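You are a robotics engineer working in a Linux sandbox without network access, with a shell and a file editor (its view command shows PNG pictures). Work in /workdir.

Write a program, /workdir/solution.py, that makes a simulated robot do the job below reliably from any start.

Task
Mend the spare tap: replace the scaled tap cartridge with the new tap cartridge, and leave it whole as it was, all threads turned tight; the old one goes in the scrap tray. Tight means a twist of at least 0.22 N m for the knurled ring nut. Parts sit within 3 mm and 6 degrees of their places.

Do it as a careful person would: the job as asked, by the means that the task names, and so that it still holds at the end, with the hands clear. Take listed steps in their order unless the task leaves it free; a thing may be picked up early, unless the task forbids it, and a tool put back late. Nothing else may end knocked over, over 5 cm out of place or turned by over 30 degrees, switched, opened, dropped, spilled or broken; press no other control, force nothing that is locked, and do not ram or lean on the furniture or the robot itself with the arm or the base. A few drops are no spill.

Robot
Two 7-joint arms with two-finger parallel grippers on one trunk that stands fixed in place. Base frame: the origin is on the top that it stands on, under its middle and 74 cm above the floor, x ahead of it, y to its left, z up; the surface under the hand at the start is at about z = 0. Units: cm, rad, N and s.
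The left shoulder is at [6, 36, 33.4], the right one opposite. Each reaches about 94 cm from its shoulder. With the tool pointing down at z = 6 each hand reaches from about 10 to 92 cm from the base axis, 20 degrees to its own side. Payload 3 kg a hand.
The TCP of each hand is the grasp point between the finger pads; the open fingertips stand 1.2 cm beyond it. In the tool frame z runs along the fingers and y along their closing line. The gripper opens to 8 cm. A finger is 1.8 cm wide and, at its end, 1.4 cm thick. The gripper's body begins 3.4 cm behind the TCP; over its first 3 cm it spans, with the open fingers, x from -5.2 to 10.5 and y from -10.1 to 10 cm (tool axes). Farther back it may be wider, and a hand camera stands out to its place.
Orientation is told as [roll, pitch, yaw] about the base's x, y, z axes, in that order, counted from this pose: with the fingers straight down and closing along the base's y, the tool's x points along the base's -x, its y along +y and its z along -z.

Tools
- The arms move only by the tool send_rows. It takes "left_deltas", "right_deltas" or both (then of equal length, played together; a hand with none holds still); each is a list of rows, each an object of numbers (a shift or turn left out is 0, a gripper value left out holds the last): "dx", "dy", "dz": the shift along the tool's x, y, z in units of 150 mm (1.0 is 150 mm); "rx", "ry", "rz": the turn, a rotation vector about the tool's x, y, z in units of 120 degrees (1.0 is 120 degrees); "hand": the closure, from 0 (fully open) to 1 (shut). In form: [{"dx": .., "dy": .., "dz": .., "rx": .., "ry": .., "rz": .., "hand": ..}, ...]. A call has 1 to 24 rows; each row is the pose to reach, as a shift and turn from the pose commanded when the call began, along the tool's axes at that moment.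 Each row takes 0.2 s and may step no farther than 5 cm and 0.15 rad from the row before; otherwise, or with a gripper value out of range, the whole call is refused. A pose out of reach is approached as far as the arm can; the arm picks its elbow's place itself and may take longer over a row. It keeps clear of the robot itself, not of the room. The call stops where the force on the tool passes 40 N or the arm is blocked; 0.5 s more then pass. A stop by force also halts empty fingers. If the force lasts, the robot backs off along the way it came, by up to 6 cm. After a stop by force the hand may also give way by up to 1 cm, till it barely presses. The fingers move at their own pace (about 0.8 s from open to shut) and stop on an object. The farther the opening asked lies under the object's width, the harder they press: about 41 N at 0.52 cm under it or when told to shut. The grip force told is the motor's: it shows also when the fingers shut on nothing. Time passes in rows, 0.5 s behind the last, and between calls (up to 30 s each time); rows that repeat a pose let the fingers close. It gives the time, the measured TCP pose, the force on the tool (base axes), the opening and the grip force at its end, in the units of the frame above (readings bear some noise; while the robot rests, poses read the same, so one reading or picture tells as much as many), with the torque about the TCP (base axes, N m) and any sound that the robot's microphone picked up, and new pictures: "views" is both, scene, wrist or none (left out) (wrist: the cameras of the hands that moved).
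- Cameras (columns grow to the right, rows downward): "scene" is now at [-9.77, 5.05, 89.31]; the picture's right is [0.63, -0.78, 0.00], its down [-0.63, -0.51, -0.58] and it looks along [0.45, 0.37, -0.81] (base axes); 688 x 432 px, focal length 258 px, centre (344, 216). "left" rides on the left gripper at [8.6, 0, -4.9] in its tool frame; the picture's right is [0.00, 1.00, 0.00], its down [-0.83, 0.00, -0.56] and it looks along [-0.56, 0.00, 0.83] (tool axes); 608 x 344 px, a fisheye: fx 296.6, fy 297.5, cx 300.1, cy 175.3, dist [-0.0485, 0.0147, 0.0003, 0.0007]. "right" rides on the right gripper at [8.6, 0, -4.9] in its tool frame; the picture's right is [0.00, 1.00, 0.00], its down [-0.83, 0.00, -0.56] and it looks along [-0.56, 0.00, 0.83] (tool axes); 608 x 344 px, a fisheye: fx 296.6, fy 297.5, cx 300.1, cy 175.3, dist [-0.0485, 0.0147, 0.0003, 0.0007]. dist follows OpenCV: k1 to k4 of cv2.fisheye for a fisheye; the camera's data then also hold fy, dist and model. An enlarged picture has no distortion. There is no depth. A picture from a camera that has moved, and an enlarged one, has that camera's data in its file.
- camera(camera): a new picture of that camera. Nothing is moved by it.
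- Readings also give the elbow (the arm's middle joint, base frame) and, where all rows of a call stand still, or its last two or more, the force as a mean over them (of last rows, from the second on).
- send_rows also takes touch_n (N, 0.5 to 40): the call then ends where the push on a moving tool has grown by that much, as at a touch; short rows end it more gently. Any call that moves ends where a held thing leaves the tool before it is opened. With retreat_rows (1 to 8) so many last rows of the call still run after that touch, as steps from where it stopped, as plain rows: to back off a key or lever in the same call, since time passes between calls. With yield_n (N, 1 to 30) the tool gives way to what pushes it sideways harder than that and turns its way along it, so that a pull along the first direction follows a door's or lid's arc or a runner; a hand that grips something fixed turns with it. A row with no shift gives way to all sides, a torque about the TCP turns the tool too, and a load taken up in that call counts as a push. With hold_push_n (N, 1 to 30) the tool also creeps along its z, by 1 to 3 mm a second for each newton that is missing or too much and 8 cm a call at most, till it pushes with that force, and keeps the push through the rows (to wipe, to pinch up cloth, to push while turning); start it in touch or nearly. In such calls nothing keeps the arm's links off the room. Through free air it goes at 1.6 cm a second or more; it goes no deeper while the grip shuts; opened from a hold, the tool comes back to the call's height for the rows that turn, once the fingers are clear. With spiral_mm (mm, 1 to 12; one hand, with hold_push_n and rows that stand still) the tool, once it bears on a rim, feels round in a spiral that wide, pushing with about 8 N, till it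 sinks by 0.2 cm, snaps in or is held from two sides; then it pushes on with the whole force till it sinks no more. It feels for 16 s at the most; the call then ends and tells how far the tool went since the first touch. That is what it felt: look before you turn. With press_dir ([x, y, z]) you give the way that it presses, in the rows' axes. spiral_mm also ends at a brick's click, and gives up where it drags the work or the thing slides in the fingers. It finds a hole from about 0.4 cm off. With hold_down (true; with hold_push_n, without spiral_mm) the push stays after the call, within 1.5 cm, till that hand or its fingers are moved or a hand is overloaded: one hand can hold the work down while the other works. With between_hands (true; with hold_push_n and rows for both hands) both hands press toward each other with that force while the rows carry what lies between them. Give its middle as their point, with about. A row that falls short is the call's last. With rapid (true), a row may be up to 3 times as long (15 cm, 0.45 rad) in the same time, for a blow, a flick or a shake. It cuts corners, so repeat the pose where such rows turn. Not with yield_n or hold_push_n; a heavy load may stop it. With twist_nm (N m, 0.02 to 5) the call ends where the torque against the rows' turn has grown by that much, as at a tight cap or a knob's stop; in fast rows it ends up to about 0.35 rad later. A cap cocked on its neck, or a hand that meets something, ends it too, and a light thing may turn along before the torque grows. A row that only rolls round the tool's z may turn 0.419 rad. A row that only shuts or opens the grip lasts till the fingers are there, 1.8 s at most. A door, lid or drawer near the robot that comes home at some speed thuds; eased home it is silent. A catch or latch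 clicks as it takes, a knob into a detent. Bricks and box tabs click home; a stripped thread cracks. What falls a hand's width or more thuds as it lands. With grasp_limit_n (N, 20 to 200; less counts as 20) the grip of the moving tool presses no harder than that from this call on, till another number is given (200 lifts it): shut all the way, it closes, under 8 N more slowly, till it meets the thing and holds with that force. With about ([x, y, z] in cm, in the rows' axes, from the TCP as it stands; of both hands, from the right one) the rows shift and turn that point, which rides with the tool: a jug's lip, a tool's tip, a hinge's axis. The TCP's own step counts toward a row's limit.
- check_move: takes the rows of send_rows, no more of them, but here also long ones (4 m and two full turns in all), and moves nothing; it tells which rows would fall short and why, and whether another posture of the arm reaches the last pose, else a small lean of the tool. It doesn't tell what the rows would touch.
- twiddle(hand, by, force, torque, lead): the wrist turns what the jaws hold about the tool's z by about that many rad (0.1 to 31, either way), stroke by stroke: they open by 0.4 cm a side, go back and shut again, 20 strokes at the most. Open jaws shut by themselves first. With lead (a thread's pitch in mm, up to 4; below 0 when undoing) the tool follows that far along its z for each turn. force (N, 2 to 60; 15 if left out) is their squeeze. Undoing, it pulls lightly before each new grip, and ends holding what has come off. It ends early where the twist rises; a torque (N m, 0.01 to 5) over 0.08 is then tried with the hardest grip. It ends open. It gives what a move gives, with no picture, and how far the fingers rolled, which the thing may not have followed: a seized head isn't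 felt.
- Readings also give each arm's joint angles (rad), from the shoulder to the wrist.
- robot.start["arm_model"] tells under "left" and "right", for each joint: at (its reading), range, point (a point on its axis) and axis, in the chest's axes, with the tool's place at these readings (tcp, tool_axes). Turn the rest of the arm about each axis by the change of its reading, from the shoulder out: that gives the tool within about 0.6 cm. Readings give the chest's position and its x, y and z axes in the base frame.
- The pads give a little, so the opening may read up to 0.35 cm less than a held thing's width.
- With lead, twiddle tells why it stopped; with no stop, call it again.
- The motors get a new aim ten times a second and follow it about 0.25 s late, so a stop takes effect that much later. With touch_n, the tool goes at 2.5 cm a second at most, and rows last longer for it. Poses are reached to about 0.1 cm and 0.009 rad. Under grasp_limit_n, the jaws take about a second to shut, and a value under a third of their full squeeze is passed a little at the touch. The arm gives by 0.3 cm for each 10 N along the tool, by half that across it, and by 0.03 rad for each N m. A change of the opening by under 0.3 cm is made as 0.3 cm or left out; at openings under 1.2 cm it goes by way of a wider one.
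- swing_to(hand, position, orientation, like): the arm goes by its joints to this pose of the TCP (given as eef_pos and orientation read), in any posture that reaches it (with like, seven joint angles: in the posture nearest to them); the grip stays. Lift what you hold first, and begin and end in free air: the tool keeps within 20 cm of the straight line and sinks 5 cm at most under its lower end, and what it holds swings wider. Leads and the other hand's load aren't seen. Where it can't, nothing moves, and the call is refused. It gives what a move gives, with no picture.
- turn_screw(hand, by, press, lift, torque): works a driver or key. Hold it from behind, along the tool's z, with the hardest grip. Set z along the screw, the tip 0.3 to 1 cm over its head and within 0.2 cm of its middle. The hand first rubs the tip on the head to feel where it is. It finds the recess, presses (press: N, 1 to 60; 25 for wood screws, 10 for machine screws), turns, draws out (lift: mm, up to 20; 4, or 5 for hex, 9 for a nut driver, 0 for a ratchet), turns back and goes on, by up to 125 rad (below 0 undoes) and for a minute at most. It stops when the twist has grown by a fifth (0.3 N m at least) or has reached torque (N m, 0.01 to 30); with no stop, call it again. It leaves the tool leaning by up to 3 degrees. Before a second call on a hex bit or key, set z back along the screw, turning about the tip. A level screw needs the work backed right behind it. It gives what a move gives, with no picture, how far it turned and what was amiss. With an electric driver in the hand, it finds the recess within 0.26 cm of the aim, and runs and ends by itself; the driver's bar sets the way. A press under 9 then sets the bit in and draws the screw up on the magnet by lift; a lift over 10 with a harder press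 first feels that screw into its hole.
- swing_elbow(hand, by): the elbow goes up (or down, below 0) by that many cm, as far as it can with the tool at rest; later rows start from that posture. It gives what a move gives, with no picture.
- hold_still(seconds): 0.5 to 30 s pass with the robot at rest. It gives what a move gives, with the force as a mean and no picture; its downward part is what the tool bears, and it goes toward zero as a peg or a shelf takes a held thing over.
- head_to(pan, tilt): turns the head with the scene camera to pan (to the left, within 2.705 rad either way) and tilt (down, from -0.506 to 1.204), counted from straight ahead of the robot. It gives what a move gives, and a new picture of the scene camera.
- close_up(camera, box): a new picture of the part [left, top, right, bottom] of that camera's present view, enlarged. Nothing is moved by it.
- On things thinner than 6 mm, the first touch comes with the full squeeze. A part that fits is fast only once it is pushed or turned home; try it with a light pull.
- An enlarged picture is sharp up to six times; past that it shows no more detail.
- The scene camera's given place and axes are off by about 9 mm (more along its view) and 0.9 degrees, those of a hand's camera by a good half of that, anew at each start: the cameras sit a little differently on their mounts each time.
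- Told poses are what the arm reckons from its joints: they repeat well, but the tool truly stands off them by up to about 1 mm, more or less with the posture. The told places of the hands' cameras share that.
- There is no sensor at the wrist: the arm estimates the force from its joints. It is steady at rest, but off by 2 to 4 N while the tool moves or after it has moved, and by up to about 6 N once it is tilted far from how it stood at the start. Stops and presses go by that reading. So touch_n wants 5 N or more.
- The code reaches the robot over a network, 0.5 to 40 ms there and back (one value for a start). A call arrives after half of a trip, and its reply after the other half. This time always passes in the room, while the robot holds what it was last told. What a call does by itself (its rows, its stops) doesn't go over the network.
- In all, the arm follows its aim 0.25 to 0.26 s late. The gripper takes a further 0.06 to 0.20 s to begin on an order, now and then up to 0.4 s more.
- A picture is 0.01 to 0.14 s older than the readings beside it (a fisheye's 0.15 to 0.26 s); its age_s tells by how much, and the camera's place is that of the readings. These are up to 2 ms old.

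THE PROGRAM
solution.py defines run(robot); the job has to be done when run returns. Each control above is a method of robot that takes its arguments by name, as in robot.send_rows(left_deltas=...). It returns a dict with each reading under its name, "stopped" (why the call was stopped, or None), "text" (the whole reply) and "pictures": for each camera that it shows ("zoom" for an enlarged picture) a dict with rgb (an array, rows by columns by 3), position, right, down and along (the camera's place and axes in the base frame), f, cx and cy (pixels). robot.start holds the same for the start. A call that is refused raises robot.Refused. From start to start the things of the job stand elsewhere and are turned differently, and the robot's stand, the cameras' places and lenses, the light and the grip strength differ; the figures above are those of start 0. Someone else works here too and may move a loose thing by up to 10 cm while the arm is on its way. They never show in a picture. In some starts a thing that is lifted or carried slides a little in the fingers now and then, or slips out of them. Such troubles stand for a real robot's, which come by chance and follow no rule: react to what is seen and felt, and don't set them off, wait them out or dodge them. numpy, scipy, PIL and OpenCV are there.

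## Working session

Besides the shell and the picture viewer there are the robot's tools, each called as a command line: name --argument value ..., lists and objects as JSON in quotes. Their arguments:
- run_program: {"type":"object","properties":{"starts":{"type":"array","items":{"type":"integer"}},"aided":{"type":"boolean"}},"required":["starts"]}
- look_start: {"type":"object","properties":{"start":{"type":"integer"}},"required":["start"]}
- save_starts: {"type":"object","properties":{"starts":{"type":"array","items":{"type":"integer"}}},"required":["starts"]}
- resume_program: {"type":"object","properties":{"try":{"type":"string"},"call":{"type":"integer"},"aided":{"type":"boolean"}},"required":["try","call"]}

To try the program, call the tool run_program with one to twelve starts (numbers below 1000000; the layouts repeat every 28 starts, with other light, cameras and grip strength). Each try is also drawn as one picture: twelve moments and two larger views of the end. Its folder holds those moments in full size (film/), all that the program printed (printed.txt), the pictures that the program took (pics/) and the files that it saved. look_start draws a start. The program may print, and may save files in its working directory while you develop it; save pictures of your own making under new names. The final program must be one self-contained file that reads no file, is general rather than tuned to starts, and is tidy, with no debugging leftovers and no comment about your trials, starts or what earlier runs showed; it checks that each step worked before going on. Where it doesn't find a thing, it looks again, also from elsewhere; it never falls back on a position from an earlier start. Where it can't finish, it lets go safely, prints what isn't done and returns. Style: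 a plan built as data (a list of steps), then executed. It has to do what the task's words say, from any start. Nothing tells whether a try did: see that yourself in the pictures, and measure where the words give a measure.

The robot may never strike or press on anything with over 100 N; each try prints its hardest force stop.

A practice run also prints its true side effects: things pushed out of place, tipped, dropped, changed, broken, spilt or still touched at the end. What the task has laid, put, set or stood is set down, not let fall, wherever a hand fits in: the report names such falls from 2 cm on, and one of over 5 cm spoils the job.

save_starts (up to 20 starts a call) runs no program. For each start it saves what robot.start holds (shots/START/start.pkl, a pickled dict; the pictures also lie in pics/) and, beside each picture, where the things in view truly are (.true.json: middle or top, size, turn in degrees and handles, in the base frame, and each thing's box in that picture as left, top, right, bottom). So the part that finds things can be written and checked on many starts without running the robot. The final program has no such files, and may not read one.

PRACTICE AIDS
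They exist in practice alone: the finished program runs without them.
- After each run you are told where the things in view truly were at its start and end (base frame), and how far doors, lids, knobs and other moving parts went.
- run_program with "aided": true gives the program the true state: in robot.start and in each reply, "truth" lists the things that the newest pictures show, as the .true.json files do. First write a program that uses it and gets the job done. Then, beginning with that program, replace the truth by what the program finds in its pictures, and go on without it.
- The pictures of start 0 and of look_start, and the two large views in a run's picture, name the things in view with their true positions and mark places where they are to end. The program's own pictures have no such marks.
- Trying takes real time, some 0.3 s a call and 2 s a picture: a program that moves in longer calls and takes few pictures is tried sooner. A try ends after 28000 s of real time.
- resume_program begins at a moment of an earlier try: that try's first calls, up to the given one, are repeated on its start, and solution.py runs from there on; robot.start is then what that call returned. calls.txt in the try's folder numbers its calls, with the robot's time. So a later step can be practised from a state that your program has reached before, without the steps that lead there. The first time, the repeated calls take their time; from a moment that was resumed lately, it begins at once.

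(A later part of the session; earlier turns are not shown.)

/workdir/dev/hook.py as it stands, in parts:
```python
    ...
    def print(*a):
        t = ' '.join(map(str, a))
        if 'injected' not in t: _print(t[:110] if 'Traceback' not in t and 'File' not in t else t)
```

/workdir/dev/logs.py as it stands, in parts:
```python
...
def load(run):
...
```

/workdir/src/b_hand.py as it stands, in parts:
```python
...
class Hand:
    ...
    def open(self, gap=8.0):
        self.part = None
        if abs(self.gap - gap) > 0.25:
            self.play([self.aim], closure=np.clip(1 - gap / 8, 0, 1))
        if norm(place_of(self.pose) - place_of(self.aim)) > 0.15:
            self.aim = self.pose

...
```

```bash
cd /workdir; cat src/b_hand.py; cat src/a_base.py | sed -n 1,115p
```

```text
# ---------------------------------------------------------------- the hands

Posture = namedtuple('Posture', 'stretch bend elbow')       # stretch: 1 if straight; bend: of the wrist, downward


class Link:
    """The robot with its newest readings."""

    PATIENCE = 1800     # calls, after which the job is given up

    def __init__(self, robot):
        self.robot = robot
        self.reading = robot.start
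        self.heard = ''
        self.calls = 0

    def call(self, name, **arguments):
        self.calls += 1
        if self.calls == self.PATIENCE:
            raise Failure('it takes too long')
        try:
            reply = getattr(self.robot, name)(**arguments)
        except self.robot.Refused as refusal:
            raise Setback(f'{name} was refused: {refusal}') from None
        if 'left_eef_pos' in reply:
            self.reading = reply
        self.heard += ' '.join(re.findall(r'heard: .*', reply['text']))
        return reply


class Hand:
    """One arm, moved in base-frame poses. `aim` follows the pose that it was last told."""

    FLIP = np.array([-1.0, 1.0, -1.0])      # between the hand's frame and the tool's axes
    CAMERA = np.array([[0, 0.8268, 0.5625, -8.6], [1, 0, 0, 0], [0, 0.5625, -0.8268, 4.9], [0, 0, 0, 1]])
    UPPER_ARM, FOREARM = 32.7, 39.3
    ELBOW_LIMIT = -42.0                     # the y past which an elbow may meet the wall at the right

    def __init__(self, link, side):
        self.link, self.side = link, side
        start = link.robot.start
        model = start['arm_model'][side]
        self.shoulder = np.add(model['point'][0], start['chest position'])[:2]
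        self.shoulder_height = model['point'][1][2] + start['chest position'][2]
        self.wrist_range = np.array(model['range'][6])
        self.stroke = self.wrist_range + [0.45, -0.45]
        self.sense = 1 if side == 'left' else -1        # wrist angle gained for each rad of yaw
        self.lens = start['pictures'][side]
        self.mount = np.eye(4)                          # the camera's offset from its told place
        self.calibrated = False
        first = View(self.lens)
        self.cast = np.median(first.shade[first.clear > 0], 0)
        self.rested = None                              # the reading after the last pause
        self.part, self.width = None, 0.0               # what it holds, and how wide that is
        self.load = self.gripped = None                 # the part's pose in the hand: now, and when it was taken
        self.hitches = 0                                # setbacks since it was taken
        self.offset = np.zeros(3)                       # from the told TCP to the pictures' frame
        miss, along = first.eye - place_of(self.pose @ self.CAMERA), first.frame[:3, 2]
        self.camera = self.CAMERA @ pose(UP * miss[2] / along[2])       # it may sit farther along its view
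        self.offset = first.eye - place_of(self.pose @ self.camera)
        self.aim = self.pose

    def read(self, name):
        return np.array(self.link.reading[f'{self.side}_{name}'], float)

    @property
    def pose(self):
        frame = pose(self.read('eef_pos') + self.offset)
        frame[:3, :3] = Rotation.from_euler('xyz', self.read('orientation')).as_matrix()
        return frame

    @property
    def gap(self):
        return float(self.read('finger_gap'))

    @property
    def wrist(self):
        return self.read('joint angles')[6]

    def bearing(self, frame):
        """Direction from the shoulder to the wrist when the hand has this pose."""
        x, y = carry(frame, [0, 0, 20.7])[:2] - self.shoulder
        return np.arctan2(y, x)

    def wrist_at(self, goal):
        """The wrist angle to expect at a pose, taken the way round that suits the joint's range."""
        turn = yaw_of(goal) - self.bearing(goal) - yaw_of(self.aim) + self.bearing(self.aim)
        middle = self.wrist_range.mean()
        return middle + wrap(self.wrist + self.sense * turn - middle)

    def wrist_room(self, goal):
        angle = self.wrist_at(goal)
        return min(angle - self.wrist_range[0], self.wrist_range[1] - angle)

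    def turn_to(self, goal):
        return abs(self.wrist_at(goal) - self.wrist)

    def route(self, goals, step=4.0, turn_step=0.125, start=None):
        """Poses along straight lines through the goals."""
        poses, start = [], self.aim if start is None else start
        for goal in goals:
            turn = (self.sense * (self.wrist_at(goal) - self.wrist_at(start))
                    + self.bearing(goal) - self.bearing(start))
            shift, lean = place_of(goal) - place_of(start), lean_of(goal) - lean_of(start)
            count = max(1, int(np.ceil(max(norm(shift) / step, np.hypot(turn, norm(lean)) / turn_step))))
            poses += [pose(place_of(start) + part * shift, yaw_of(start) + part * turn, lean_of(start) + part * lean)
                      for part in np.arange(1, count + 1) / count]
            start = goal
        return poses

    def raise_elbow(self):
        """Bring an elbow that has drifted aside, toward the walls, back over the arm."""
        x, y = self.read('elbow')[:2] - self.shoulder
        bearing = self.bearing(self.aim)
        if abs(y * np.cos(bearing) - x * np.sin(bearing)) > 8 and tilt_of(self.aim) < 0.6:
            self.link.call('swing_elbow', hand=self.side, by=15)

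    def swing(self, goal, posture):
        """Go to a pose by the joints, ending near a posture."""
        angles = Rotation.from_matrix(goal[:3, :3]).as_euler('xyz')
        self.link.call('swing_to', hand=self.side, position=(place_of(goal) - self.offset).tolist(),
                       orientation=angles.tolist(), like=list(posture))
        self.aim = self.pose

    def rows(self, poses):
        rows, turn = [], np.zeros(3)
        for frame in poses:
            change = inv(self.aim) @ frame
            least = Rotation.from_matrix(change[:3, :3]).as_rotvec()
            whole = 2 * PI * least / max(norm(least), 1e-9)
            turn = min((least, least - whole, least + whole), key=lambda other: norm(other - turn))
            values = np.r_[place_of(change) * self.FLIP / 15, turn * self.FLIP / np.radians(120)]
            rows.append(dict(zip(('dx', 'dy', 'dz', 'rx', 'ry', 'rz'), map(float, values))))
        return rows

    def arm_at(self, goal):
        """The arm's posture at a pose, with the elbow straight over it."""
        wrist = carry(goal, [0, 0, 20.7]) - [*self.shoulder, self.shoulder_height]
        level = wrist - goal[:3, 2] * (wrist @ goal[:3, 2])
        wrist -= 8.8 * level / norm(level)
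        length, out = norm(wrist), wrist[:2] / norm(wrist[:2])
        slope = np.arcsin(wrist[2] / length)
        upper_slope = slope + corner(length, self.UPPER_ARM, self.FOREARM)
        forearm_slope = slope - corner(length, self.FOREARM, self.UPPER_ARM) - 0.2
        return Posture(length / (self.FOREARM + self.UPPER_ARM),
                       forearm_slope - np.arctan2(-goal[2, 2], -goal[:2, 2] @ out),
                       self.shoulder + out * self.UPPER_ARM * np.cos(upper_slope))

    def suits(self, *goals):
        """A quick guess whether poses suit the arm's length, the wrist's range and the room for the elbow."""
        for goal in goals:
            stretch, bend, elbow = self.arm_at(goal)
            if self.wrist_room(goal) < 0.3 or not 0.29 < stretch < 0.985 or bend < 0.15 or elbow[1] < self.ELBOW_LIMIT:
                return False
        return True

    @property
    def folded(self):
        """Whether shoulder or wrist has turned over, after which the arm reaches less and swings wider."""
        upper_twist, _, lower_twist, bend = self.read('joint angles')[2:6]
        return abs(upper_twist) > 1.55 or abs(lower_twist) > 2.0 or bend < 0

    def reaches(self, *goals):
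        rows = self.rows(self.route(goals, 60.0, 0.8))
        reply = self.link.call('check_move', **{self.side + '_deltas': rows})
        return 'every row is in reach' in reply['text']

    def play(self, poses, closure=None, **options):
        """Run through the poses. The reply gains 'short': whether the hand ended off its way."""
        for first in range(0, len(poses), 24):
            batch = poses[first:first + 24]
            rows = self.rows(batch)
            if closure is not None:
                rows = [dict(row, hand=float(closure)) for row in rows]
            reply = self.link.call('send_rows', **{self.side + '_deltas': rows}, **options)
            short = bool(reply['stopped']) or 'out of reach' in reply['text']
            self.aim = self.pose if short or 'hold_push_n' in options else batch[-1]
            if short:
                break
        if self.part and not self.grips():
            raise Setback(f'the {self.part.name} left the fingers')
        return dict(reply, short=short)

    def move(self, *goals, step=4.0, **options):
        """A move that is meant to touch nothing."""
        reply = self.play(self.route(goals, step), **options)
        if reply['short']:
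            raise Setback(f"the {self.side} hand was held up: {reply['stopped'] or 'out of reach'}")

    def rise_to(self, height):
        self.play(self.route([raised(self.aim, max(height - place_of(self.aim)[2], 0))]))

    def settle(self, goal):
        """Make up for what a free hand is still off its goal."""
        self.aim = self.pose
        if norm(place_of(goal) - place_of(self.aim)) > 0.05:
            self.move(goal, step=1.0)

    def feel(self, goal, force, step):
        """Go toward a pose until something is touched; tells whether it was."""
        return bool(self.play(self.route([goal], step), touch_n=force)['stopped'])

    def press(self, force, **options):
        return self.play([self.aim] * 4, hold_push_n=force, **options)

    def roll(self, angle, rise=0.0, step=0.4, **options):
        """Turn about the hand's own axis, anticlockwise from above."""
        count = max(1, int(np.ceil(abs(angle) / step)))
        parts = np.arange(1, count + 1) / count
        return self.play([self.aim @ pose((0, 0, rise * part), angle * part) for part in parts], **options)

    def open(self, gap=8.0):
        self.part = None
        if abs(self.gap - gap) > 0.25:
            self.play([self.aim], closure=np.clip(1 - gap / 8, 0, 1))
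        if norm(place_of(self.pose) - place_of(self.aim)) > 0.15:
            self.aim = self.pose

    def shut(self, force=200):
        self.play([self.aim], closure=1, grasp_limit_n=force)

    def holds(self, part, load):
        self.part, self.load, self.gripped, self.hitches = part, load, load, 0

    def grips(self):
        return abs(self.gap - self.width) < 0.45

    def points(self, wider=0.0):
        """Points on the hand and on what it holds."""
        load = [carry(self.load, self.part.points)] if self.part else []
        return np.concatenate([hand_points(self.gap + wider)] + load)

    def picture(self, name, **arguments):
        """A view taken at rest."""
        if self.link.reading is not self.rested:
            self.rested = self.link.call('hold_still', seconds=0.5)
        picture = next(iter(self.link.call(name, camera=self.side, **arguments)['pictures'].values()))
        screens = [(finger_shape(self.gap), self.pose)]
        if self.part:
            screens.append((self.part.shape, self.pose @ self.load))
        return View(picture, self.mount, screens, self.cast)

    def view(self):
        return self.picture('camera')

    def zoom(self, point, radius):
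        """An enlarged view of a ball round a point."""
        eye = View(self.lens)
        eye.frame = self.pose @ self.camera @ self.mount
        height, width = self.lens['rgb'].shape[:2]
        half = int(np.clip(eye.f * radius / norm(point - place_of(eye.frame)), 50, height // 2 - 1))
        u, v = np.clip(eye.project(point), half, [width - half, height - half]).astype(int).tolist()
        return self.picture('close_up', box=[u - half, v - half, u + half, v + half])


"""Mend the spare tap: take off handle, dome and ring nut, swap the cartridge, put all back.

Poses are 4 x 4 matrices in the base frame, in cm. A part's frame has its origin under its axis,
z up and x along its lever or key. A hand's frame has its origin at the TCP, z up toward the wrist,
y along the closing line, and the camera on the side of -x.
"""
import re
from collections import namedtuple
from contextlib import contextmanager, suppress
from dataclasses import dataclass, replace
from functools import cached_property, lru_cache
from itertools import islice
from operator import itemgetter

import cv2
import numpy as np
from numpy.linalg import inv, norm
from scipy.linalg import eigvalsh
from scipy.optimize import least_squares
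from scipy.spatial import cKDTree
from scipy.spatial.transform import Rotation

PI = np.pi
UP = np.array([0.0, 0.0, 1.0])
cost_of = score_of = itemgetter(0)      # options and fits are tuples that begin with one or the other


class Setback(Exception):
    """A step went wrong in a way that a new try may mend."""


class Misheld(Setback):
    """A part lies in the fingers so that it has to be put down and taken anew."""


class Failure(Exception):
    """The job cannot be finished."""


# ---------------------------------------------------------------- poses

def rotation(vector):
    return Rotation.from_rotvec(vector).as_matrix()


def pose(at=(0, 0, 0), yaw=0.0, lean=(0, 0)):
    """A frame turned by yaw about the vertical, then leant by a level rotation vector."""
    frame = np.eye(4)
    frame[:3, :3] = rotation([lean[0], lean[1], 0]) @ rotation([0, 0, yaw])
    frame[:3, 3] = at
    return frame


def lean_of(frame):
    up = frame[:3, 2]
    side = np.hypot(up[0], up[1])
    if side < 1e-9:
        return np.array([0.0 if up[2] > 0 else PI, 0.0])
    return np.array([-up[1], up[0]]) * np.arctan2(side, up[2]) / side


def yaw_of(frame):
    level = pose(lean=-lean_of(frame)) @ frame
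    return np.arctan2(level[1, 0], level[0, 0])


def tilt_of(frame):
    return norm(lean_of(frame))


def place_of(frame):
    return frame[:3, 3]


def apart(one, other):
    """The level distance between two frames."""
    return norm((place_of(one) - place_of(other))[:2])


def raised(frame, by):
    return pose((0, 0, by)) @ frame


def backed(frame, by):
    """A hand's pose, drawn back along its own axis."""
    return frame @ pose((0, 0, by))


def pitched(angle):
    return pose(lean=(0, angle))


def wrap(angle):
    return (angle + PI) % (2 * PI) - PI


def corner(one, other, opposite):
    """A triangle's angle between two of its sides."""
    return np.arccos(np.clip((one ** 2 + other ** 2 - opposite ** 2) / (2 * one * other), -1, 1))


def carry(frame, points):
    return np.asarray(points, float) @ frame[:3, :3].T + frame[:3, 3]


def grid(*axes):
    return np.stack(np.meshgrid(*axes, indexing='ij'), -1).reshape(-1, len(axes))


def span(reach, step):
    """Evenly spaced values from -reach to reach, with 0 among them."""
    count = int(np.ceil(reach / step - 1e-9))
    return np.linspace(-reach, reach, 2 * count + 1)
```

```bash
cd /workdir; cat src/d_room.py src/e_parts.py; wc -l runs/044_start139/calls.txt; grep -n "leaves\|left the\|slip" runs/044_start139/calls.txt | head; ls dev
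```

```text
# ---------------------------------------------------------------- room for the hand

class Block:
    """An obstacle: a rounded rectangle in plan, solid from the table up to its top."""

    def __init__(self, frame, half, radius, top):
        self.back = inv(pose((*place_of(frame)[:2], 0), yaw_of(frame)))
        self.half, self.radius, self.top = np.array(half, float), radius, top

    def beside(self, points):
        over = np.abs(carry(self.back, points)[..., :2]) - self.half
        return norm(np.maximum(over, 0), axis=-1) + np.minimum(over.max(-1), 0) - self.radius

    def distance(self, points):
        side, above = self.beside(points), points[..., 2] - self.top
        return np.hypot(np.maximum(side, 0), np.maximum(above, 0)) + np.minimum(np.maximum(side, above), 0)


class Heap:
    """An obstacle known by points on it, each the top of a column that stands on the table."""

    def __init__(self, points, cell):
        cells = np.unique(np.round(points / cell), axis=0) * cell
        columns = [cells[cells[:, 2] >= drop] - drop * UP for drop in np.arange(0, cells[:, 2].max() + 0.1, 2 * cell)]
        self.tree = cKDTree(np.unique(np.concatenate(columns), axis=0))
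        self.feet = cKDTree(cells[:, :2])
        self.margin, self.top = cell / 2, cells[:, 2].max()

    def beside(self, points):
        return self.feet.query(points[..., :2])[0] - self.margin

    def distance(self, points):
        return np.minimum(self.tree.query(points, distance_upper_bound=4)[0], 4) - self.margin


def clearance(obstacles, points):
    """The least distance between points and obstacles, counted up to 3 cm."""
    return min(obstacle.distance(points[points[:, 2] < obstacle.top + 3]).min(initial=3.0) for obstacle in obstacles)


def near(goal):
    """Where a hand turns in toward a pose: it comes straight down to here, and goes on along its axis."""
    return backed(goal, 2.6)


def hover(goal):
    return raised(near(goal), 5.4)


def swept(goal, points):
    """Where a hand's points pass on its way in to a pose."""
    steps = (0, 1.3, 2.6) if tilt_of(goal) > 0.05 else (0,)
    return np.concatenate([carry(backed(goal, by), points) for by in steps])


def slab(xs, ys, z, step=1.0):
    return grid(*[np.linspace(a, b, int(np.ceil(abs(b - a) / step)) + 1) for a, b in (xs, ys)], [z])


def plate(radius, z):
    rings = [(r * np.cos(a), r * np.sin(a), z) for r in (radius / 2, radius) for a in span(PI, 2.5 / r)[1:]]
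    return np.array(rings)


HAND_BODY = np.concatenate([
    slab((-3.2, 3.2), (-10.1, 10.1), 3.4, 1.3), slab((-3.2, 3.2), (-10.1, 10.1), 6.5, 2.2),     # the gripper's body
    slab((3.2, 5.2), (-2.2, 2.2), 3.4), slab((5.2, 5.2), (-2.2, 2.2), 6.5, 2.2),                # the box on its back
    slab((-11.5, -3.2), (-2.2, 2.2), 3.6, 1.3), slab((-11.5, -7.0), (-2.2, 2.2), 7.0, 2.3),     # the camera
    plate(7.0, 11.0), plate(7.0, 15.0), plate(7.5, 19.0)])                                      # the wrist


@lru_cache(maxsize=64)
def hand_points(gap):
    """Points all over the underside of a hand."""
    inner = gap / 2
    finger = np.concatenate([slab((-0.9, 0.9), (inner, inner + 1.4), -1.2, 0.9),
                             slab((-1.0, 1.0), (inner + 1.2, inner + 2.2), 1.0),
                             slab((-1.0, 1.0), (inner + 2.2, inner + 3.2), 2.4)])
    return np.concatenate([HAND_BODY, finger, finger * [1, -1, 1]])


# ---------------------------------------------------------------- the parts

Grip = namedtuple('Grip', 'height width yaws along', defaults=[None, 0.0])      # without yaws: all round
Grasp = namedtuple('Grasp', 'frame grip use cost')      # frame: the hand's pose in the part's frame

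# What a grasp is good for: to mount a part, to stand it upright, to lay it on its side, or only to shift it.
USES = MOUNT, STAND, LAY, SHIFT = range(4)


@dataclass(eq=False)
class Part:
    name: str
    shape: Shape
    seat: np.ndarray        # its pose in the tap's frame
    entry: float            # how far it rises from there till it is clear of the tap
    grips: list             # the first serves for mounting
    tint: object = None     # a measure of its colour
    overturn: float = 0.1   # how far past lying on its side it may be let go, and still fall on that side

    def __post_init__(self):
        self.keyed = bool(self.shape.boxes)
        self.round = Shape(self.shape.profile)
        hoops = [(r * np.cos(a), r * np.sin(a), z) for r, z in self.shape.flanks[::4, :2] for a in span(PI, 0.4)]
        self.points = np.concatenate([self.shape.creases[0][::3], hoops])
        self.height = self.points[:, 2].max()
        self.radius, length = self.shape.profile.max(0)
        self.middle = UP * length / 2
        lying = pitched(PI / 2) @ pose(-self.middle, PI / 2)
        self.rests = [pose()] + [pose((0, 0, self.radius), yaw) @ lying for yaw in np.arange(16) * PI / 8]
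        if length < 2 * self.radius:
            self.rests.append(pose((0, 0, length)) @ pitched(PI))

    def among(self, screens):
        return Group([(self.shape, np.eye(4))], screens)

    def grasps(self, up, use):
        """The grasps of one use from about one direction, in which only the finger pads meet the part."""
        return [grasp for grasp in self.all_grasps(tuple(np.round(up, 2)), use == MOUNT) if grasp.use == use]

    @lru_cache(maxsize=32)
    def all_grasps(self, up, square):
        grasps = []
        for rank, grip in enumerate(self.grips[:1] if square else self.grips):
            for yaw in grip.yaws or np.arctan2(up[1], up[0]) + FINE_ROUND:
                line = pose((grip.along, 0, grip.height), yaw)
                ahead, _, above = up @ line[:3, :3]
                for lean, shallow in [(0, 0)] if square else grid(np.arctan2(ahead, above) + span(0.9, 0.1), (0, 0.6)):
                    frame = backed(line @ pitched(lean), shallow)
                    slant = np.arccos(np.clip(up @ frame[:3, 2], -1, 1))
                    if slant < SLANT and self.lies_between(frame, grip.width):
                        use, rest = self.put_down(frame, grip.width)
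                        strain = 3 * slant + 2 * tilt_of(rest @ frame) + 3 * abs(np.sin(2 * tilt_of(rest)))
                        cost = rank + strain + 2 * (shallow + self.lowest(rest))
                        grasps.append(Grasp(frame, grip, MOUNT if square else use, cost))
        return grasps

    def lowest(self, frame):
        return carry(frame, self.points)[:, 2].min()

    def sunk(self, frame):
        """Whether a pose would put it through the table."""
        return self.lowest(frame) < -1.2

    def lies_between(self, held, width):
        """Whether it is well between the pads of a hand at the pose `held`, and meets nothing else of the hand."""
        x, y, z = carry(inv(held), self.points).T
        between = (np.abs(x) < 1.15) & (z > -1.35)
        return (z.max() < 3.1 and np.abs(y[between]).max(initial=0) < width / 2 + 0.35
                and np.abs(y[between & (z > -0.8)]).max(initial=0) > width / 2 - 0.15)

    def put_down(self, held, width):
        """The best that a hand at the pose `held` can do with the part, as (use, its pose when it is let go).

        To lay it on its side, a hand that would meet the table first may let go a little over it.
        """
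        axis, points = lean_of(held) / max(tilt_of(held), 1e-6), hand_points(width + 2)
        tipping = np.arctan2(self.radius, self.middle[2])
        tilts = ([(STAND, tilt) for tilt in np.arange(0, 0.6 * tipping, 0.1)]
                 + [(LAY, PI / 2 + tilt) for tilt in (0, -0.15, -0.3, self.overturn)])
        for use, tilt in tilts + [(SHIFT, tilt_of(held))]:
            rest = pose(lean=-tilt * axis)
            rest = raised(rest, -self.lowest(rest))
            lift = max(0.22 - carry(rest @ held, points)[:, 2].min(), 0)
            if use == SHIFT or tilt_of(rest @ held) < SLANT and lift <= (1.8 if use == LAY else 0):
                return use, raised(rest, lift)


def box(at, half, pitch=0.0):
    return pose(at) @ pitched(pitch), half


def finger_shape(gap):
    return Shape(boxes=[box((0, side * (gap / 2 + out), z), half) for side in (1, -1) for out, z, half in
                        ((0.7, -0.15, (0.9, 0.7, 1.05)), (1.8, 1.5, (1.05, 0.8, 0.6)), (2.6, 2.9, (1.05, 0.9, 0.8)))],
                 step=0.6)


def blueness(tints):
    return 1.5 * (tints[..., 2] - tints[..., 1])


def yellowness(tints):
    return tints[..., 1] - tints[..., 2]


ALL_ROUND, FINE_ROUND = np.arange(12) * PI / 6, np.arange(24) * PI / 12
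SQUARE = [0, PI / 2, PI, -PI / 2]
SLANT = 0.92        # the most that a hand leans from the vertical
DOTS = np.array([(0, -0.5, 2.6), (0, 0.5, 2.6)])        # the red and the blue dot on the handle
HUB = [(2.1, 0)] + [(2.1 * np.cos(a) ** 0.8, 1.91 + 0.7 * np.sin(a) ** 0.9) for a in np.linspace(0, PI / 2, 24)]

HANDLE = Part('handle', Shape([(0, 0)] + HUB, [box((4.96, 0, 2.58), (3.4, 0.87, 0.18), -0.16)],
                              [(dot, 0.21) for dot in DOTS] * 3),
              pose((0, 0, 13.4)), 1.6,
              [Grip(1.5, 4.17, [0, 0.3, -0.3]), Grip(1.5, 4.17), Grip(0.8, 4.17), Grip(2.7, 1.74, [0, PI], along=5.5)])
DOME = Part('dome cover', Shape([(2.1, 0), (2.37, 0), (2.37, 1.73), (1.88, 2.21), (1.04, 2.21), (1.04, 1.65),
                                 (2.1, 1.65)]),
            pose((0, 0, 11.2)), 3.8, [Grip(1.5, 4.66), Grip(0.65, 4.66)])
NUT = Part('ring nut', Shape([(1.27, 0), (1.57, 0), (1.64, 0.83), (1.86, 0.83), (1.86, 2.19), (1.81, 2.33),
                              (1.27, 2.33)]),
           pose((0, 0, 10.4)), 4.6, [Grip(1.85, 3.76), Grip(1.3, 3.76), Grip(0.8, 3.76)], yellowness, 0.3)
NEW = Part('new cartridge', Shape([(0, 0), (1.75, 0), (1.75, 3.74), (1.2, 3.74), (1.2, 5.89), (1.1, 5.99), (0, 5.99)],
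                                  [box((0, 0, 7.14), (0.45, 0.45, 1.14)), box((1.81, 0, 2.09), (0.25, 0.24, 1.66))]),
           pose((0, 0, 6.6), PI / 2), 4.6,
           [Grip(7.5, 0.85, SQUARE), Grip(5.5, 2.37), Grip(8.3, 0.85, SQUARE), Grip(2.3, 3.55), Grip(0.9, 3.55)],
           blueness)
OLD = replace(NEW, name='scaled cartridge', tint=None)

BODY = Shape([(1.8, 8.6), (2.35, 8.6), (2.35, 11.2), (1.8, 11.2)])
BASE = Shape([(0, 2), (2.35, 2), (2.35, 8.6), (0, 8.6)], [box((0, 0, 1), (5.5, 4.5, 1))], step=0.3)
SPOUT = Shape(boxes=[box((8.4, 0, 7.4), (6.3, 1.1, 1.1), -0.2)], step=0.6)
TAP_TOP = 15.0                      # of the cartridge's stem
THREAD, PITCH = 0.45, 0.15          # the ring nut's travel, and its share for each turn
TIGHT = 0.22                        # N m
BASE_HALF = (5.5, 4.5)
TRAY_HALF, TRAY_FLOOR = np.array([6.75, 5.0]), 0.4

RESTING = (0.5, 0.5, 0.03, 0, 0, 0.1)           # how a part that was put down may differ from a guess
FALLEN = (0.5, 0.5, 0.4, 0.15, 0.15, 0.15)      # one that fell
HELD = (0.25, 0.25, 0.3, 0.02, 0.03, 0.04)      # and one in the fingers


1297 runs/044_start139/calls.txt
aided1.py
bad.py
cal.py
cal2.py
calls.py
cands.py
cands2.py
cands3.py
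cands4.py
cands5.py
cands6.py
cands7.py
chart.py
collect.py
contacts.py
contacts2.py
contacts3.py
e1.py
ed.py
elb.py
env.py
err.py
ev.py
falls.py
feas.py
geo.py
geo2.py
geo3.py
hook.py
keep.py
kin.py
lg.py
lib0.py
lint.py
logs.py
mk.sh
mkset.py
mont.py
pics.py
q3.py
resume119.py
seq.py
show.py
slide.py
state119.pkl
t_dots.py
t_drag.py
t_fit.py
t_fit2.py
t_load.py
t_look.py
t_new.py
t_sight.py
t_sp.py
t_spots.py
t_sur.py
t_sur2.py
t_sur3.py
t_tray.py
tr.py
track.py
tune.py
vis.py
walls.py
why.py
```

```bash
cd /workdir; grep -n -i "stopped\|left\b" runs/044_start139/calls.txt | cut -c1-200 | head -20; sed -n 1,3p runs/044_start139/calls.txt | cut -c1-300; cat dev/mk.sh; cat dev/resume119.py | head -60; ls runs/044_start139/pics | head -5;  ls runs/044_start139/pics | wc -l
```

```text
1 0.8 s send_rows
2 1.7 s send_rows
3 3.8 s swing_to
cd /workdir; cat src/a_base.py src/c_view.py src/d_room.py src/e_parts.py src/b_hand.py src/f_find.py src/g_job.py > solution.py
[ "$1" = final ] || sed "s/__INJECT__/[$2]/" dev/hook.py >> solution.py
python3 -c "exec(open('solution.py').read())"

# ---- resume from an upside-down nut
_init = Job.__init__
class _Proxy:
    def __init__(self, robot): self._r = robot; self.start = pickle.load(open('/workdir/shots/119/start.pkl', 'rb'))
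    def __getattr__(self, k): return getattr(self._r, k)
def _resumed(self, robot):
    _init(self, _Proxy(robot)); CUR['job'] = self
    self.link.call('hold_still', seconds=0.5)
    S = pickle.load(open('/workdir/dev/state119.pkl', 'rb')); st = S['st']; room = self.room
    room.tap, room.tray = st['tap'], st['tray']; room.mounted = [OLD]; room.loose = {NEW: st['loose']['new cartridge']}
    room.last = {NEW: place_of(room.loose[NEW]), NUT: place_of(self.right.pose), HANDLE: np.array([40, 11., 0]), DOME: np.array([14.5, 6, 0])}
    room.bare = S['bare']; room.plan = Plan(place_of(room.tap), 36, 0.5); room.clutter = [Heap(S['pts'], 0.5)]
    for h in self.hands: h.aim = h.pose
    self.right.mount, self.right.calibrated = st['hands']['right']['mount'], True
    self.right.rise_to(20)
    self.search(HANDLE); self.search(DOME)
Job.__init__ = _resumed
PLAN = PLAN[3:4]
000_left.json
000_left.png
000_right.json
000_right.png
000_scene.json
416
```

```bash
cd /workdir; awk '{printf "%s:%s:%s ", $1,$2,$4}' runs/044_start139/calls.txt | sed 's/send_rows/R/g; s/hold_still/H/g; s/check_move/c/g; s/close_up/Z/g' | cut -c1-6000; echo; python - <<'E'
import json,glob
for f in sorted(glob.glob('runs/044_start139/pics/*.json'))[3:110]:
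    j=json.load(open(f))
    print(f.split('/')[-1], [round(x,1) for x in j['position']], [round(x,2) for x in j['along']])
E
```

```text
1:0.8:R 2:1.7:R 3:3.8:swing_to 4:5.5:R 5:6.5:H 6:6.5:camera 7:7.5:R 8:8.5:H 9:8.5:camera 10:9.4:R 11:10.5:H 12:10.5:camera 13:11.8:R 14:12.9:H 15:12.9:camera 16:13.8:R 17:14.8:H 18:14.9:camera 19:15.8:R 20:16.8:H 21:16.9:camera 22:17.8:Z 23:18.9:R 24:20.0:H 25:20.0:Z 26:21.0:R 27:22.0:H 28:22.0:Z 29:25.2:R 30:26.2:H 31:26.2:Z 32:29.4:R 33:30.4:H 34:30.4:Z 35:31.4:R 36:32.5:H 37:32.5:Z 38:34.2:R 39:36.5:R 40:37.6:H 41:37.6:camera 42:38.5:R 43:39.6:H 44:39.6:camera 45:40.5:R 46:41.6:H 47:41.6:camera 48:64.7:c 49:64.8:c 50:69.3:R 51:70.3:H 52:70.3:Z 53:71.8:R 54:72.5:R 55:75.2:R 56:76.0:R 57:77.9:R 58:79.5:R 59:81.1:R 60:82.3:R 61:83.3:H 62:83.3:Z 63:83.9:c 64:84.0:c 65:89.1:R 66:90.1:H 67:90.1:Z 68:92.2:R 69:94.5:R 70:95.4:R 71:97.0:R 72:98.0:H 73:98.0:Z 74:100.1:c 75:101.5:swing_elbow 76:101.6:c 77:103.3:R 78:104.3:H 79:104.3:Z 80:105.3:R 81:108.0:R 82:108.7:R 83:110.7:R 84:112.1:R 85:113.7:R 86:115.7:R 87:116.7:H 88:116.8:Z 89:117.4:c 90:117.5:c 91:121.6:R 92:122.7:H 93:122.7:Z 94:124.8:R 95:126.8:R 96:127.8:R 97:129.3:R 98:130.3:H 99:130.3:Z 100:131.2:c 101:131.3:c 102:133.0:R 103:134.0:H 104:134.1:Z 105:135.2:R 106:135.9:R 107:138.6:R 108:139.4:R 109:141.3:R 110:142.4:R 111:143.6:R 112:145.7:R 113:147.3:R 114:150.5:R 115:151.4:R 116:154.3:R 117:155.1:R 118:156.2:R 119:159.3:R 120:160.3:R 121:163.4:R 122:164.2:R 123:165.1:R 124:168.2:R 125:169.4:R 126:172.5:R 127:173.2:R 128:174.2:R 129:177.3:R 130:178.2:R 131:181.4:R 132:182.1:R 133:183.5:R 134:185.1:R 135:186.6:R 136:188.5:R 137:189.5:H 138:189.6:Z 139:190.0:c 140:190.1:c 141:192.0:R 142:193.5:H 143:195.0:H 144:196.4:R 145:200.1:R 146:200.2:c 147:200.2:c 148:202.3:R 149:203.3:H 150:203.3:Z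 151:203.4:c 152:203.4:c 153:206.6:R 154:207.6:H 155:207.6:Z 156:207.7:c 157:207.8:c 158:210.9:R 159:211.9:H 160:211.9:Z 161:217.8:c 162:217.8:c 163:219.4:R 164:220.5:H 165:220.5:Z 166:220.6:c 167:220.6:c 168:224.6:R 169:225.6:H 170:225.6:Z 171:225.7:c 172:225.7:c 173:229.1:R 174:230.1:H 175:230.1:Z 176:235.6:c 177:235.7:c 178:237.5:R 179:238.6:H 180:238.6:Z 181:238.7:c 182:238.7:c 183:242.1:R 184:243.1:H 185:243.1:Z 186:243.2:c 187:243.2:c 188:248.6:R 189:249.5:R 190:250.5:H 191:250.6:Z 192:260.6:c 193:260.7:c 194:262.2:R 195:263.2:H 196:263.3:Z 197:263.9:c 198:263.9:c 199:266.0:R 200:267.0:H 201:267.0:Z 202:267.1:c 203:267.2:c 204:270.6:R 205:271.6:H 206:271.7:Z 207:271.7:c 208:271.8:c 209:276.7:R 210:277.7:H 211:277.8:Z 212:283.4:c 213:283.4:c 214:284.8:R 215:285.8:H 216:285.8:Z 217:285.9:c 218:285.9:c 219:289.3:R 220:290.3:H 221:290.3:Z 222:290.4:c 223:290.5:c 224:294.4:R 225:295.4:H 226:295.4:Z 227:300.6:c 228:300.6:c 229:302.3:R 230:303.3:H 231:303.4:Z 232:303.5:c 233:303.5:c 234:308.8:R 235:309.8:R 236:310.8:H 237:310.8:Z 238:310.9:c 239:311.0:c 240:314.3:R 241:315.3:H 242:315.3:Z 243:336.1:c 244:336.2:c 245:341.5:R 246:344.5:R 247:345.6:R 248:348.2:R 249:352.6:R 250:353.9:R 251:354.0:c 252:354.0:c 253:356.0:R 254:357.0:H 255:357.0:Z 256:357.1:c 257:357.1:c 258:360.3:R 259:361.3:H 260:361.3:Z 261:361.4:c 262:361.5:c 263:366.4:R 264:367.4:H 265:367.4:Z 266:372.5:c 267:372.5:c 268:375.9:R 269:376.9:H 270:376.9:Z 271:377.0:c 272:377.1:c 273:381.0:R 274:382.0:H 275:382.0:Z 276:382.1:c 277:382.2:c 278:385.3:R 279:386.3:H 280:386.4:Z 281:392.3:c 282:392.3:c 283:394.4:R 284:395.4:H 285:395.4:Z 286:395.5:c 287:395.6:c 288:399.5:R 289:400.5:H 290:400.6:Z 291:400.6:c 292:400.7:c 293:404.0:R 294:405.1:H 295:405.1:Z 296:410.1:c 297:410.1:c 298:413.3:R 299:414.3:H 300:414.3:Z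 301:414.4:c 302:414.5:c 303:418.6:R 304:419.7:H 305:419.7:Z 306:419.8:c 307:419.8:c 308:425.3:R 309:427.8:R 310:428.8:H 311:428.9:Z 312:434.1:c 313:434.2:c 314:436.7:R 315:437.7:H 316:437.8:Z 317:437.8:c 318:438.8:swing_elbow 319:438.8:c 320:443.1:R 321:444.6:H 322:446.1:H 323:446.2:c 324:447.5:swing_elbow 325:447.6:c 326:449.2:R 327:450.3:H 328:450.3:Z 329:450.4:c 330:450.4:c 331:454.6:R 332:455.6:H 333:455.6:Z 334:455.7:c 335:455.8:c 336:461.1:R 337:463.6:R 338:464.7:H 339:464.7:Z 340:469.5:c 341:469.6:c 342:470.9:R 343:471.9:H 344:471.9:Z 345:472.0:c 346:472.1:c 347:477.5:R 348:478.4:R 349:479.5:H 350:479.5:Z 351:486.9:c 352:488.2:swing_elbow 353:488.3:c 354:491.6:R 355:492.6:H 356:492.7:Z 357:493.2:c 358:493.2:c 359:494.8:R 360:495.8:H 361:495.8:Z 362:495.9:c 363:496.0:c 364:501.3:R 365:503.1:R 366:504.2:H 367:504.2:Z 368:504.3:c 369:504.3:c 370:507.4:R 371:508.5:H 372:508.5:Z 373:513.5:c 374:513.5:c 375:515.1:R 376:516.2:H 377:516.2:Z 378:516.3:c 379:516.3:c 380:519.7:R 381:520.7:H 382:520.7:Z 383:520.8:c 384:521.8:swing_elbow 385:521.8:c 386:527.1:R 387:528.1:R 388:529.1:H 389:529.1:Z 390:533.9:c 391:534.0:c 392:536.3:R 393:537.3:H 394:537.4:Z 395:537.5:c 396:537.5:c 397:540.6:R 398:541.7:H 399:541.7:Z 400:541.8:c 401:541.9:c 402:547.2:R 403:548.9:R 404:550.0:H 405:550.0:Z 406:555.1:c 407:555.2:c 408:557.7:R 409:558.7:H 410:558.7:Z 411:558.8:c 412:558.8:c 413:562.8:R 414:563.8:H 415:563.8:Z 416:563.9:c 417:564.0:c 418:567.1:R 419:568.1:H 420:568.1:Z 421:573.8:c 422:573.9:c 423:577.1:R 424:578.2:H 425:578.2:Z 426:578.3:c 427:578.3:c 428:583.8:R 429:584.7:R 430:585.7:H 431:585.8:Z 432:601.3:swing_elbow 433:601.3:c 434:603.6:R 435:603.7:c 436:605.5:swing_elbow 437:605.5:c 438:608.8:R 439:609.9:H 440:609.9:Z 441:610.3:c 442:610.4:c 443:613.7:R 444:616.1:R 445:620.4:R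 446:621.8:R 447:621.8:c 448:621.9:c 449:625.9:R 450:626.6:R 451:633.3:swing_to 452:633.3:c 453:634.1:R 454:635.8:swing_to 455:635.9:c 456:636.0:c 457:637.7:R 458:638.7:H 459:638.7:Z 460:638.8:c 461:638.9:c 462:642.2:R 463:643.2:H 464:643.3:Z 465:643.3:c 466:643.4:c 467:648.8:R 468:649.8:R 469:650.8:H 470:650.8:Z 471:657.6:c 472:659.0:swing_elbow 473:659.0:c 474:663.0:R 475:664.0:H 476:664.0:Z 477:664.5:c 478:664.6:c 479:666.5:R 480:667.5:H 481:667.6:Z 482:667.6:c 483:667.7:c 484:671.6:R 485:672.6:H 486:672.7:Z 487:672.8:c 488:672.8:c 489:678.2:R 490:680.7:R 491:681.7:H 492:681.7:Z 493:691.1:c 494:691.1:c 495:696.5:R 496:698.2:R 497:699.2:H 498:699.2:Z 499:699.8:c 500:699.8:c 501:702.2:R 502:703.2:H 503:703.2:Z 504:703.3

007_right.json [24.0, 0.5, 46.0] [0.29, -0.0, -0.96]
010_right.json [29.0, 4.0, 46.0] [0.29, -0.0, -0.96]
014_right.json [24.0, 7.0, 46.0] [0.29, -0.0, -0.96]
017_right.json [24.0, 20.5, 46.0] [0.29, -0.0, -0.96]
020_right.json [29.0, 24.0, 46.0] [0.29, -0.0, -0.96]
024_right.json [24.0, 27.0, 45.9] [0.29, -0.0, -0.96]
025_zoom.json [24.0, 27.0, 45.9] [0.29, -0.0, -0.96]
028_zoom.json [22.6, 25.5, 32.9] [0.56, 0.0, -0.83]
032_zoom.json [22.7, 22.5, 25.9] [0.56, 0.0, -0.83]
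036_zoom.json [31.3, 16.9, 26.9] [-0.0, 0.56, -0.83]
039_zoom.json [40.0, 22.5, 25.9] [-0.56, 0.0, -0.83]
043_zoom.json [39.9, 25.5, 32.9] [-0.56, 0.0, -0.83]
048_right.json [32.0, 37.5, 46.0] [-0.03, -0.04, -1.0]
051_right.json [37.0, 41.0, 46.0] [-0.03, -0.04, -1.0]
055_right.json [32.0, 43.9, 46.0] [-0.03, -0.04, -1.0]
062_zoom.json [33.2, 17.2, 27.8] [-0.17, 0.54, -0.83]
074_zoom.json [33.2, 17.2, 22.3] [-0.17, 0.53, -0.83]
080_zoom.json [38.0, 18.4, 10.2] [-0.39, -0.43, -0.82]
087_zoom.json [38.1, 18.4, 14.2] [-0.4, -0.42, -0.82]
094_zoom.json [34.8, 32.8, 25.6] [-0.28, -0.49, -0.83]
1001_zoom.json [51.9, -14.7, 18.5] [-0.49, 0.28, -0.82]
1006_zoom.json [30.9, -18.8, 33.7] [0.25, 0.14, -0.96]
1012_zoom.json [43.2, -22.0, 33.7] [-0.15, 0.25, -0.96]
1017_zoom.json [46.7, -9.7, 33.6] [-0.26, -0.15, -0.95]
1022_zoom.json [39.9, -5.5, 29.7] [-0.49, -0.28, -0.83]
1031_zoom.json [24.6, -5.0, 33.7] [-0.0, -0.3, -0.96]
1041_zoom.json [39.5, -22.9, 29.7] [-0.48, 0.28, -0.83]
1050_zoom.json [47.5, -47.4, 29.7] [-0.28, 0.49, -0.83]
1055_zoom.json [29.7, -32.2, 33.7] [0.29, -0.0, -0.96]
105_zoom.json [34.8, 33.0, 22.2] [-0.28, -0.49, -0.82]
1061_zoom.json [38.8, -23.1, 33.7] [-0.01, -0.3, -0.96]
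1067_zoom.json [54.0, 12.5, 29.5] [-0.49, -0.28, -0.82]
1073_zoom.json [23.7, 12.5, 29.6] [0.49, -0.28, -0.83]
1078_zoom.json [38.8, -5.3, 33.6] [-0.01, 0.29, -0.96]
1083_zoom.json [42.2, -32.2, 29.7] [-0.57, 0.0, -0.82]
1090_zoom.json [15.6, -32.1, 33.8] [0.29, 0.0, -0.96]
1102_zoom.json [29.7, -14.3, 33.7] [0.29, -0.0, -0.96]
1108_zoom.json [56.3, -14.3, 29.7] [-0.56, -0.0, -0.83]
1114_zoom.json [38.8, -23.3, 33.8] [-0.0, 0.29, -0.96]
1119_zoom.json [38.9, -6.2, 19.0] [-0.15, -0.27, -0.95]
111_zoom.json [31.9, 9.2, 10.5] [-0.48, 0.28, -0.83]
1124_zoom.json [30.9, -18.8, 33.7] [0.25, 0.15, -0.96]
1129_zoom.json [47.6, -29.4, 29.7] [-0.28, 0.49, -0.83]
1134_zoom.json [46.6, -9.6, 33.7] [-0.25, -0.15, -0.96]
1139_zoom.json [33.5, 0.8, 29.7] [-0.28, -0.49, -0.83]
1148_zoom.json [24.7, -5.0, 33.6] [0.0, -0.29, -0.96]
1158_zoom.json [33.9, -14.1, 33.5] [-0.3, -0.0, -0.96]
1167_zoom.json [29.7, -32.3, 33.7] [0.29, 0.0, -0.96]
1173_zoom.json [38.9, -41.3, 33.8] [-0.01, 0.29, -0.96]
1178_zoom.json [54.0, -23.6, 29.7] [-0.49, -0.28, -0.82]
1184_zoom.json [43.2, 11.7, 33.6] [-0.15, -0.26, -0.96]
1189_zoom.json [47.5, -11.3, 29.7] [-0.29, 0.48, -0.83]
118_zoom.json [31.9, 9.2, 14.4] [-0.48, 0.28, -0.83]
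1194_zoom.json [30.9, -0.8, 33.7] [0.25, 0.15, -0.96]
1199_zoom.json [15.8, -32.3, 33.8] [0.29, -0.0, -0.96]
1211_zoom.json [38.6, -31.7, 29.6] [0.0, 0.56, -0.83]
1216_zoom.json [53.7, -5.5, 29.6] [-0.49, -0.28, -0.83]
1222_zoom.json [23.5, -5.5, 29.5] [0.49, -0.28, -0.83]
1228_zoom.json [39.7, -5.5, 29.5] [-0.49, -0.28, -0.83]
1239_zoom.json [16.1, 1.0, 29.6] [0.28, -0.49, -0.83]
123_zoom.json [38.0, 21.3, 25.1] [-0.49, 0.28, -0.83]
1245_zoom.json [16.9, -18.7, 33.7] [0.25, 0.15, -0.96]
1253_zoom.json [43.1, -40.0, 33.6] [-0.15, 0.25, -0.96]
1259_zoom.json [53.8, -23.5, 29.6] [-0.48, -0.28, -0.83]
1266_zoom.json [30.8, -36.9, 33.6] [0.25, 0.15, -0.96]
1271_zoom.json [23.5, 12.4, 29.6] [0.49, -0.28, -0.83]
1276_zoom.json [34.1, -4.1, 33.5] [0.15, 0.25, -0.96]
1281_zoom.json [53.7, -4.9, 29.5] [-0.49, 0.28, -0.83]
1286_zoom.json [42.1, -32.2, 29.6] [-0.56, -0.0, -0.83]
1292_zoom.json [15.6, -32.2, 33.6] [0.29, -0.0, -0.96]
1305_zoom.json [38.7, -31.6, 29.6] [-0.0, 0.56, -0.83]
1310_zoom.json [46.6, -9.7, 33.6] [-0.26, -0.14, -0.96]
1316_zoom.json [23.6, -5.5, 29.8] [0.48, -0.28, -0.83]
1323_zoom.json [42.2, -14.2, 29.6] [-0.56, 0.0, -0.83]
1332_zoom.json [33.7, -14.2, 33.7] [-0.3, -0.0, -0.96]
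1340_zoom.json [24.9, 3.2, 29.9] [0.0, -0.56, -0.83]
1348_zoom.json [30.9, -27.5, 33.7] [0.25, -0.14, -0.96]
1353_zoom.json [43.3, -40.0, 33.6] [-0.15, 0.26, -0.95]
163_zoom.json [22.2, 27.2, 22.6] [0.55, -0.12, -0.83]
176_zoom.json [29.0, 3.1, 33.6] [0.25, 0.15, -0.96]
182_zoom.json [45.5, -7.5, 29.6] [-0.28, 0.49, -0.82]
187_zoom.json [44.6, 12.1, 33.7] [-0.25, -0.14, -0.96]
193_zoom.json [40.2, 7.6, 29.7] [-0.56, -0.0, -0.83]
198_zoom.json [18.3, -0.2, 33.7] [0.14, 0.25, -0.96]
204_zoom.json [14.9, 12.1, 33.7] [0.25, -0.15, -0.96]
209_zoom.json [32.2, -2.5, 33.6] [0.15, -0.25, -0.96]
215_zoom.json [28.9, -15.0, 33.6] [0.25, 0.15, -0.96]
221_zoom.json [51.9, -1.6, 29.6] [-0.49, -0.28, -0.83]
227_zoom.json [52.9, -15.2, 18.5] [-0.56, -0.0, -0.83]
232_zoom.json [44.6, 12.2, 33.6] [-0.26, -0.14, -0.96]
237_zoom.json [41.4, -0.3, 33.6] [-0.15, 0.25, -0.96]
243_zoom.json [28.9, 12.1, 33.6] [0.25, -0.14, -0.96]
248_zoom.json [14.9, 12.1, 33.6] [0.25, -0.14, -0.96]
253_zoom.json [18.2, -0.3, 33.6] [0.15, 0.25, -0.96]
259_zoom.json [40.2, 7.6, 29.7] [-0.56, -0.0, -0.83]
264_zoom.json [51.9, -1.6, 29.6] [-0.49, -0.28, -0.82]
271_zoom.json [28.9, -14.9, 33.5] [0.26, 0.15, -0.96]
276_zoom.json [32.3, -2.5, 33.6] [0.14, -0.25, -0.96]
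291_zoom.json [51.2, -10.2, 33.7] [-0.29, 0.0, -0.96]
296_zoom.json [42.1, -27.6, 29.6] [0.0, 0.56, -0.83]
301_zoom.json [37.6, -2.4, 33.7] [0.15, -0.25, -0.96]
307_zoom.json [20.2, -14.6, 33.6] [0.26, 0.15, -0.96]
312_zoom.json [43.2, -18.9, 29.7] [-0.49, 0.28, -0.83]
317_zoom.json [36.9, 5.0, 29.6] [-0.28, -0.49, -0.83]
323_zoom.json [57.2, -19.4, 29.7] [-0.49, -0.29, -0.83]
328_zoom.json [42.1, -37.3, 33.7] [0.0, 0.29, -0.96]
333_zoom.json [33.0, -28.1, 33.7] [0.29, -0.0, -0.96]
```

View /workdir/runs/044_start139/pics/000_scene.png

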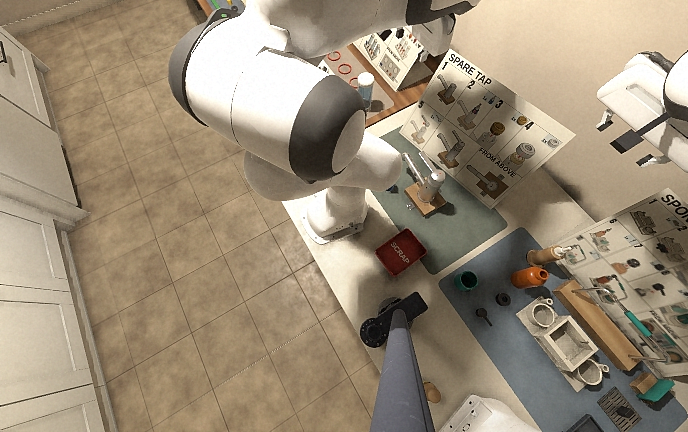

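```bash
cd /workdir; cat > solution.py <<'E'
import numpy as np
from PIL import Image
def show(tag, r):
    names = [(t.get('name'), t.get('middle') or t.get('top')) for t in (r.get('truth') or [])] if isinstance(r.get('truth'), list) else r.get('truth')
    s = str(names)
    print(tag, r.get('clock'), r.get('right_eef_pos'), s[:1500])
def run(robot):
    print(robot.start['text'][:900])
    show('start', robot.start)
    for k in range(2):
        show('right', robot.camera(camera='right'))
        show('scene', robot.camera(camera='scene'))
    r = robot.hold_still(seconds=2.0); print(r['text'][-400:])
    for pan, tilt in ((0.2, 1.0), (-0.5, 1.2), (0.8, 1.2), (2.6, 1.2), (-2.6, 1.2), (1.6, 1.2)):
        show(f'head {pan}', robot.head_to(pan=pan, tilt=tilt))
E
```

```text
(no output)
```

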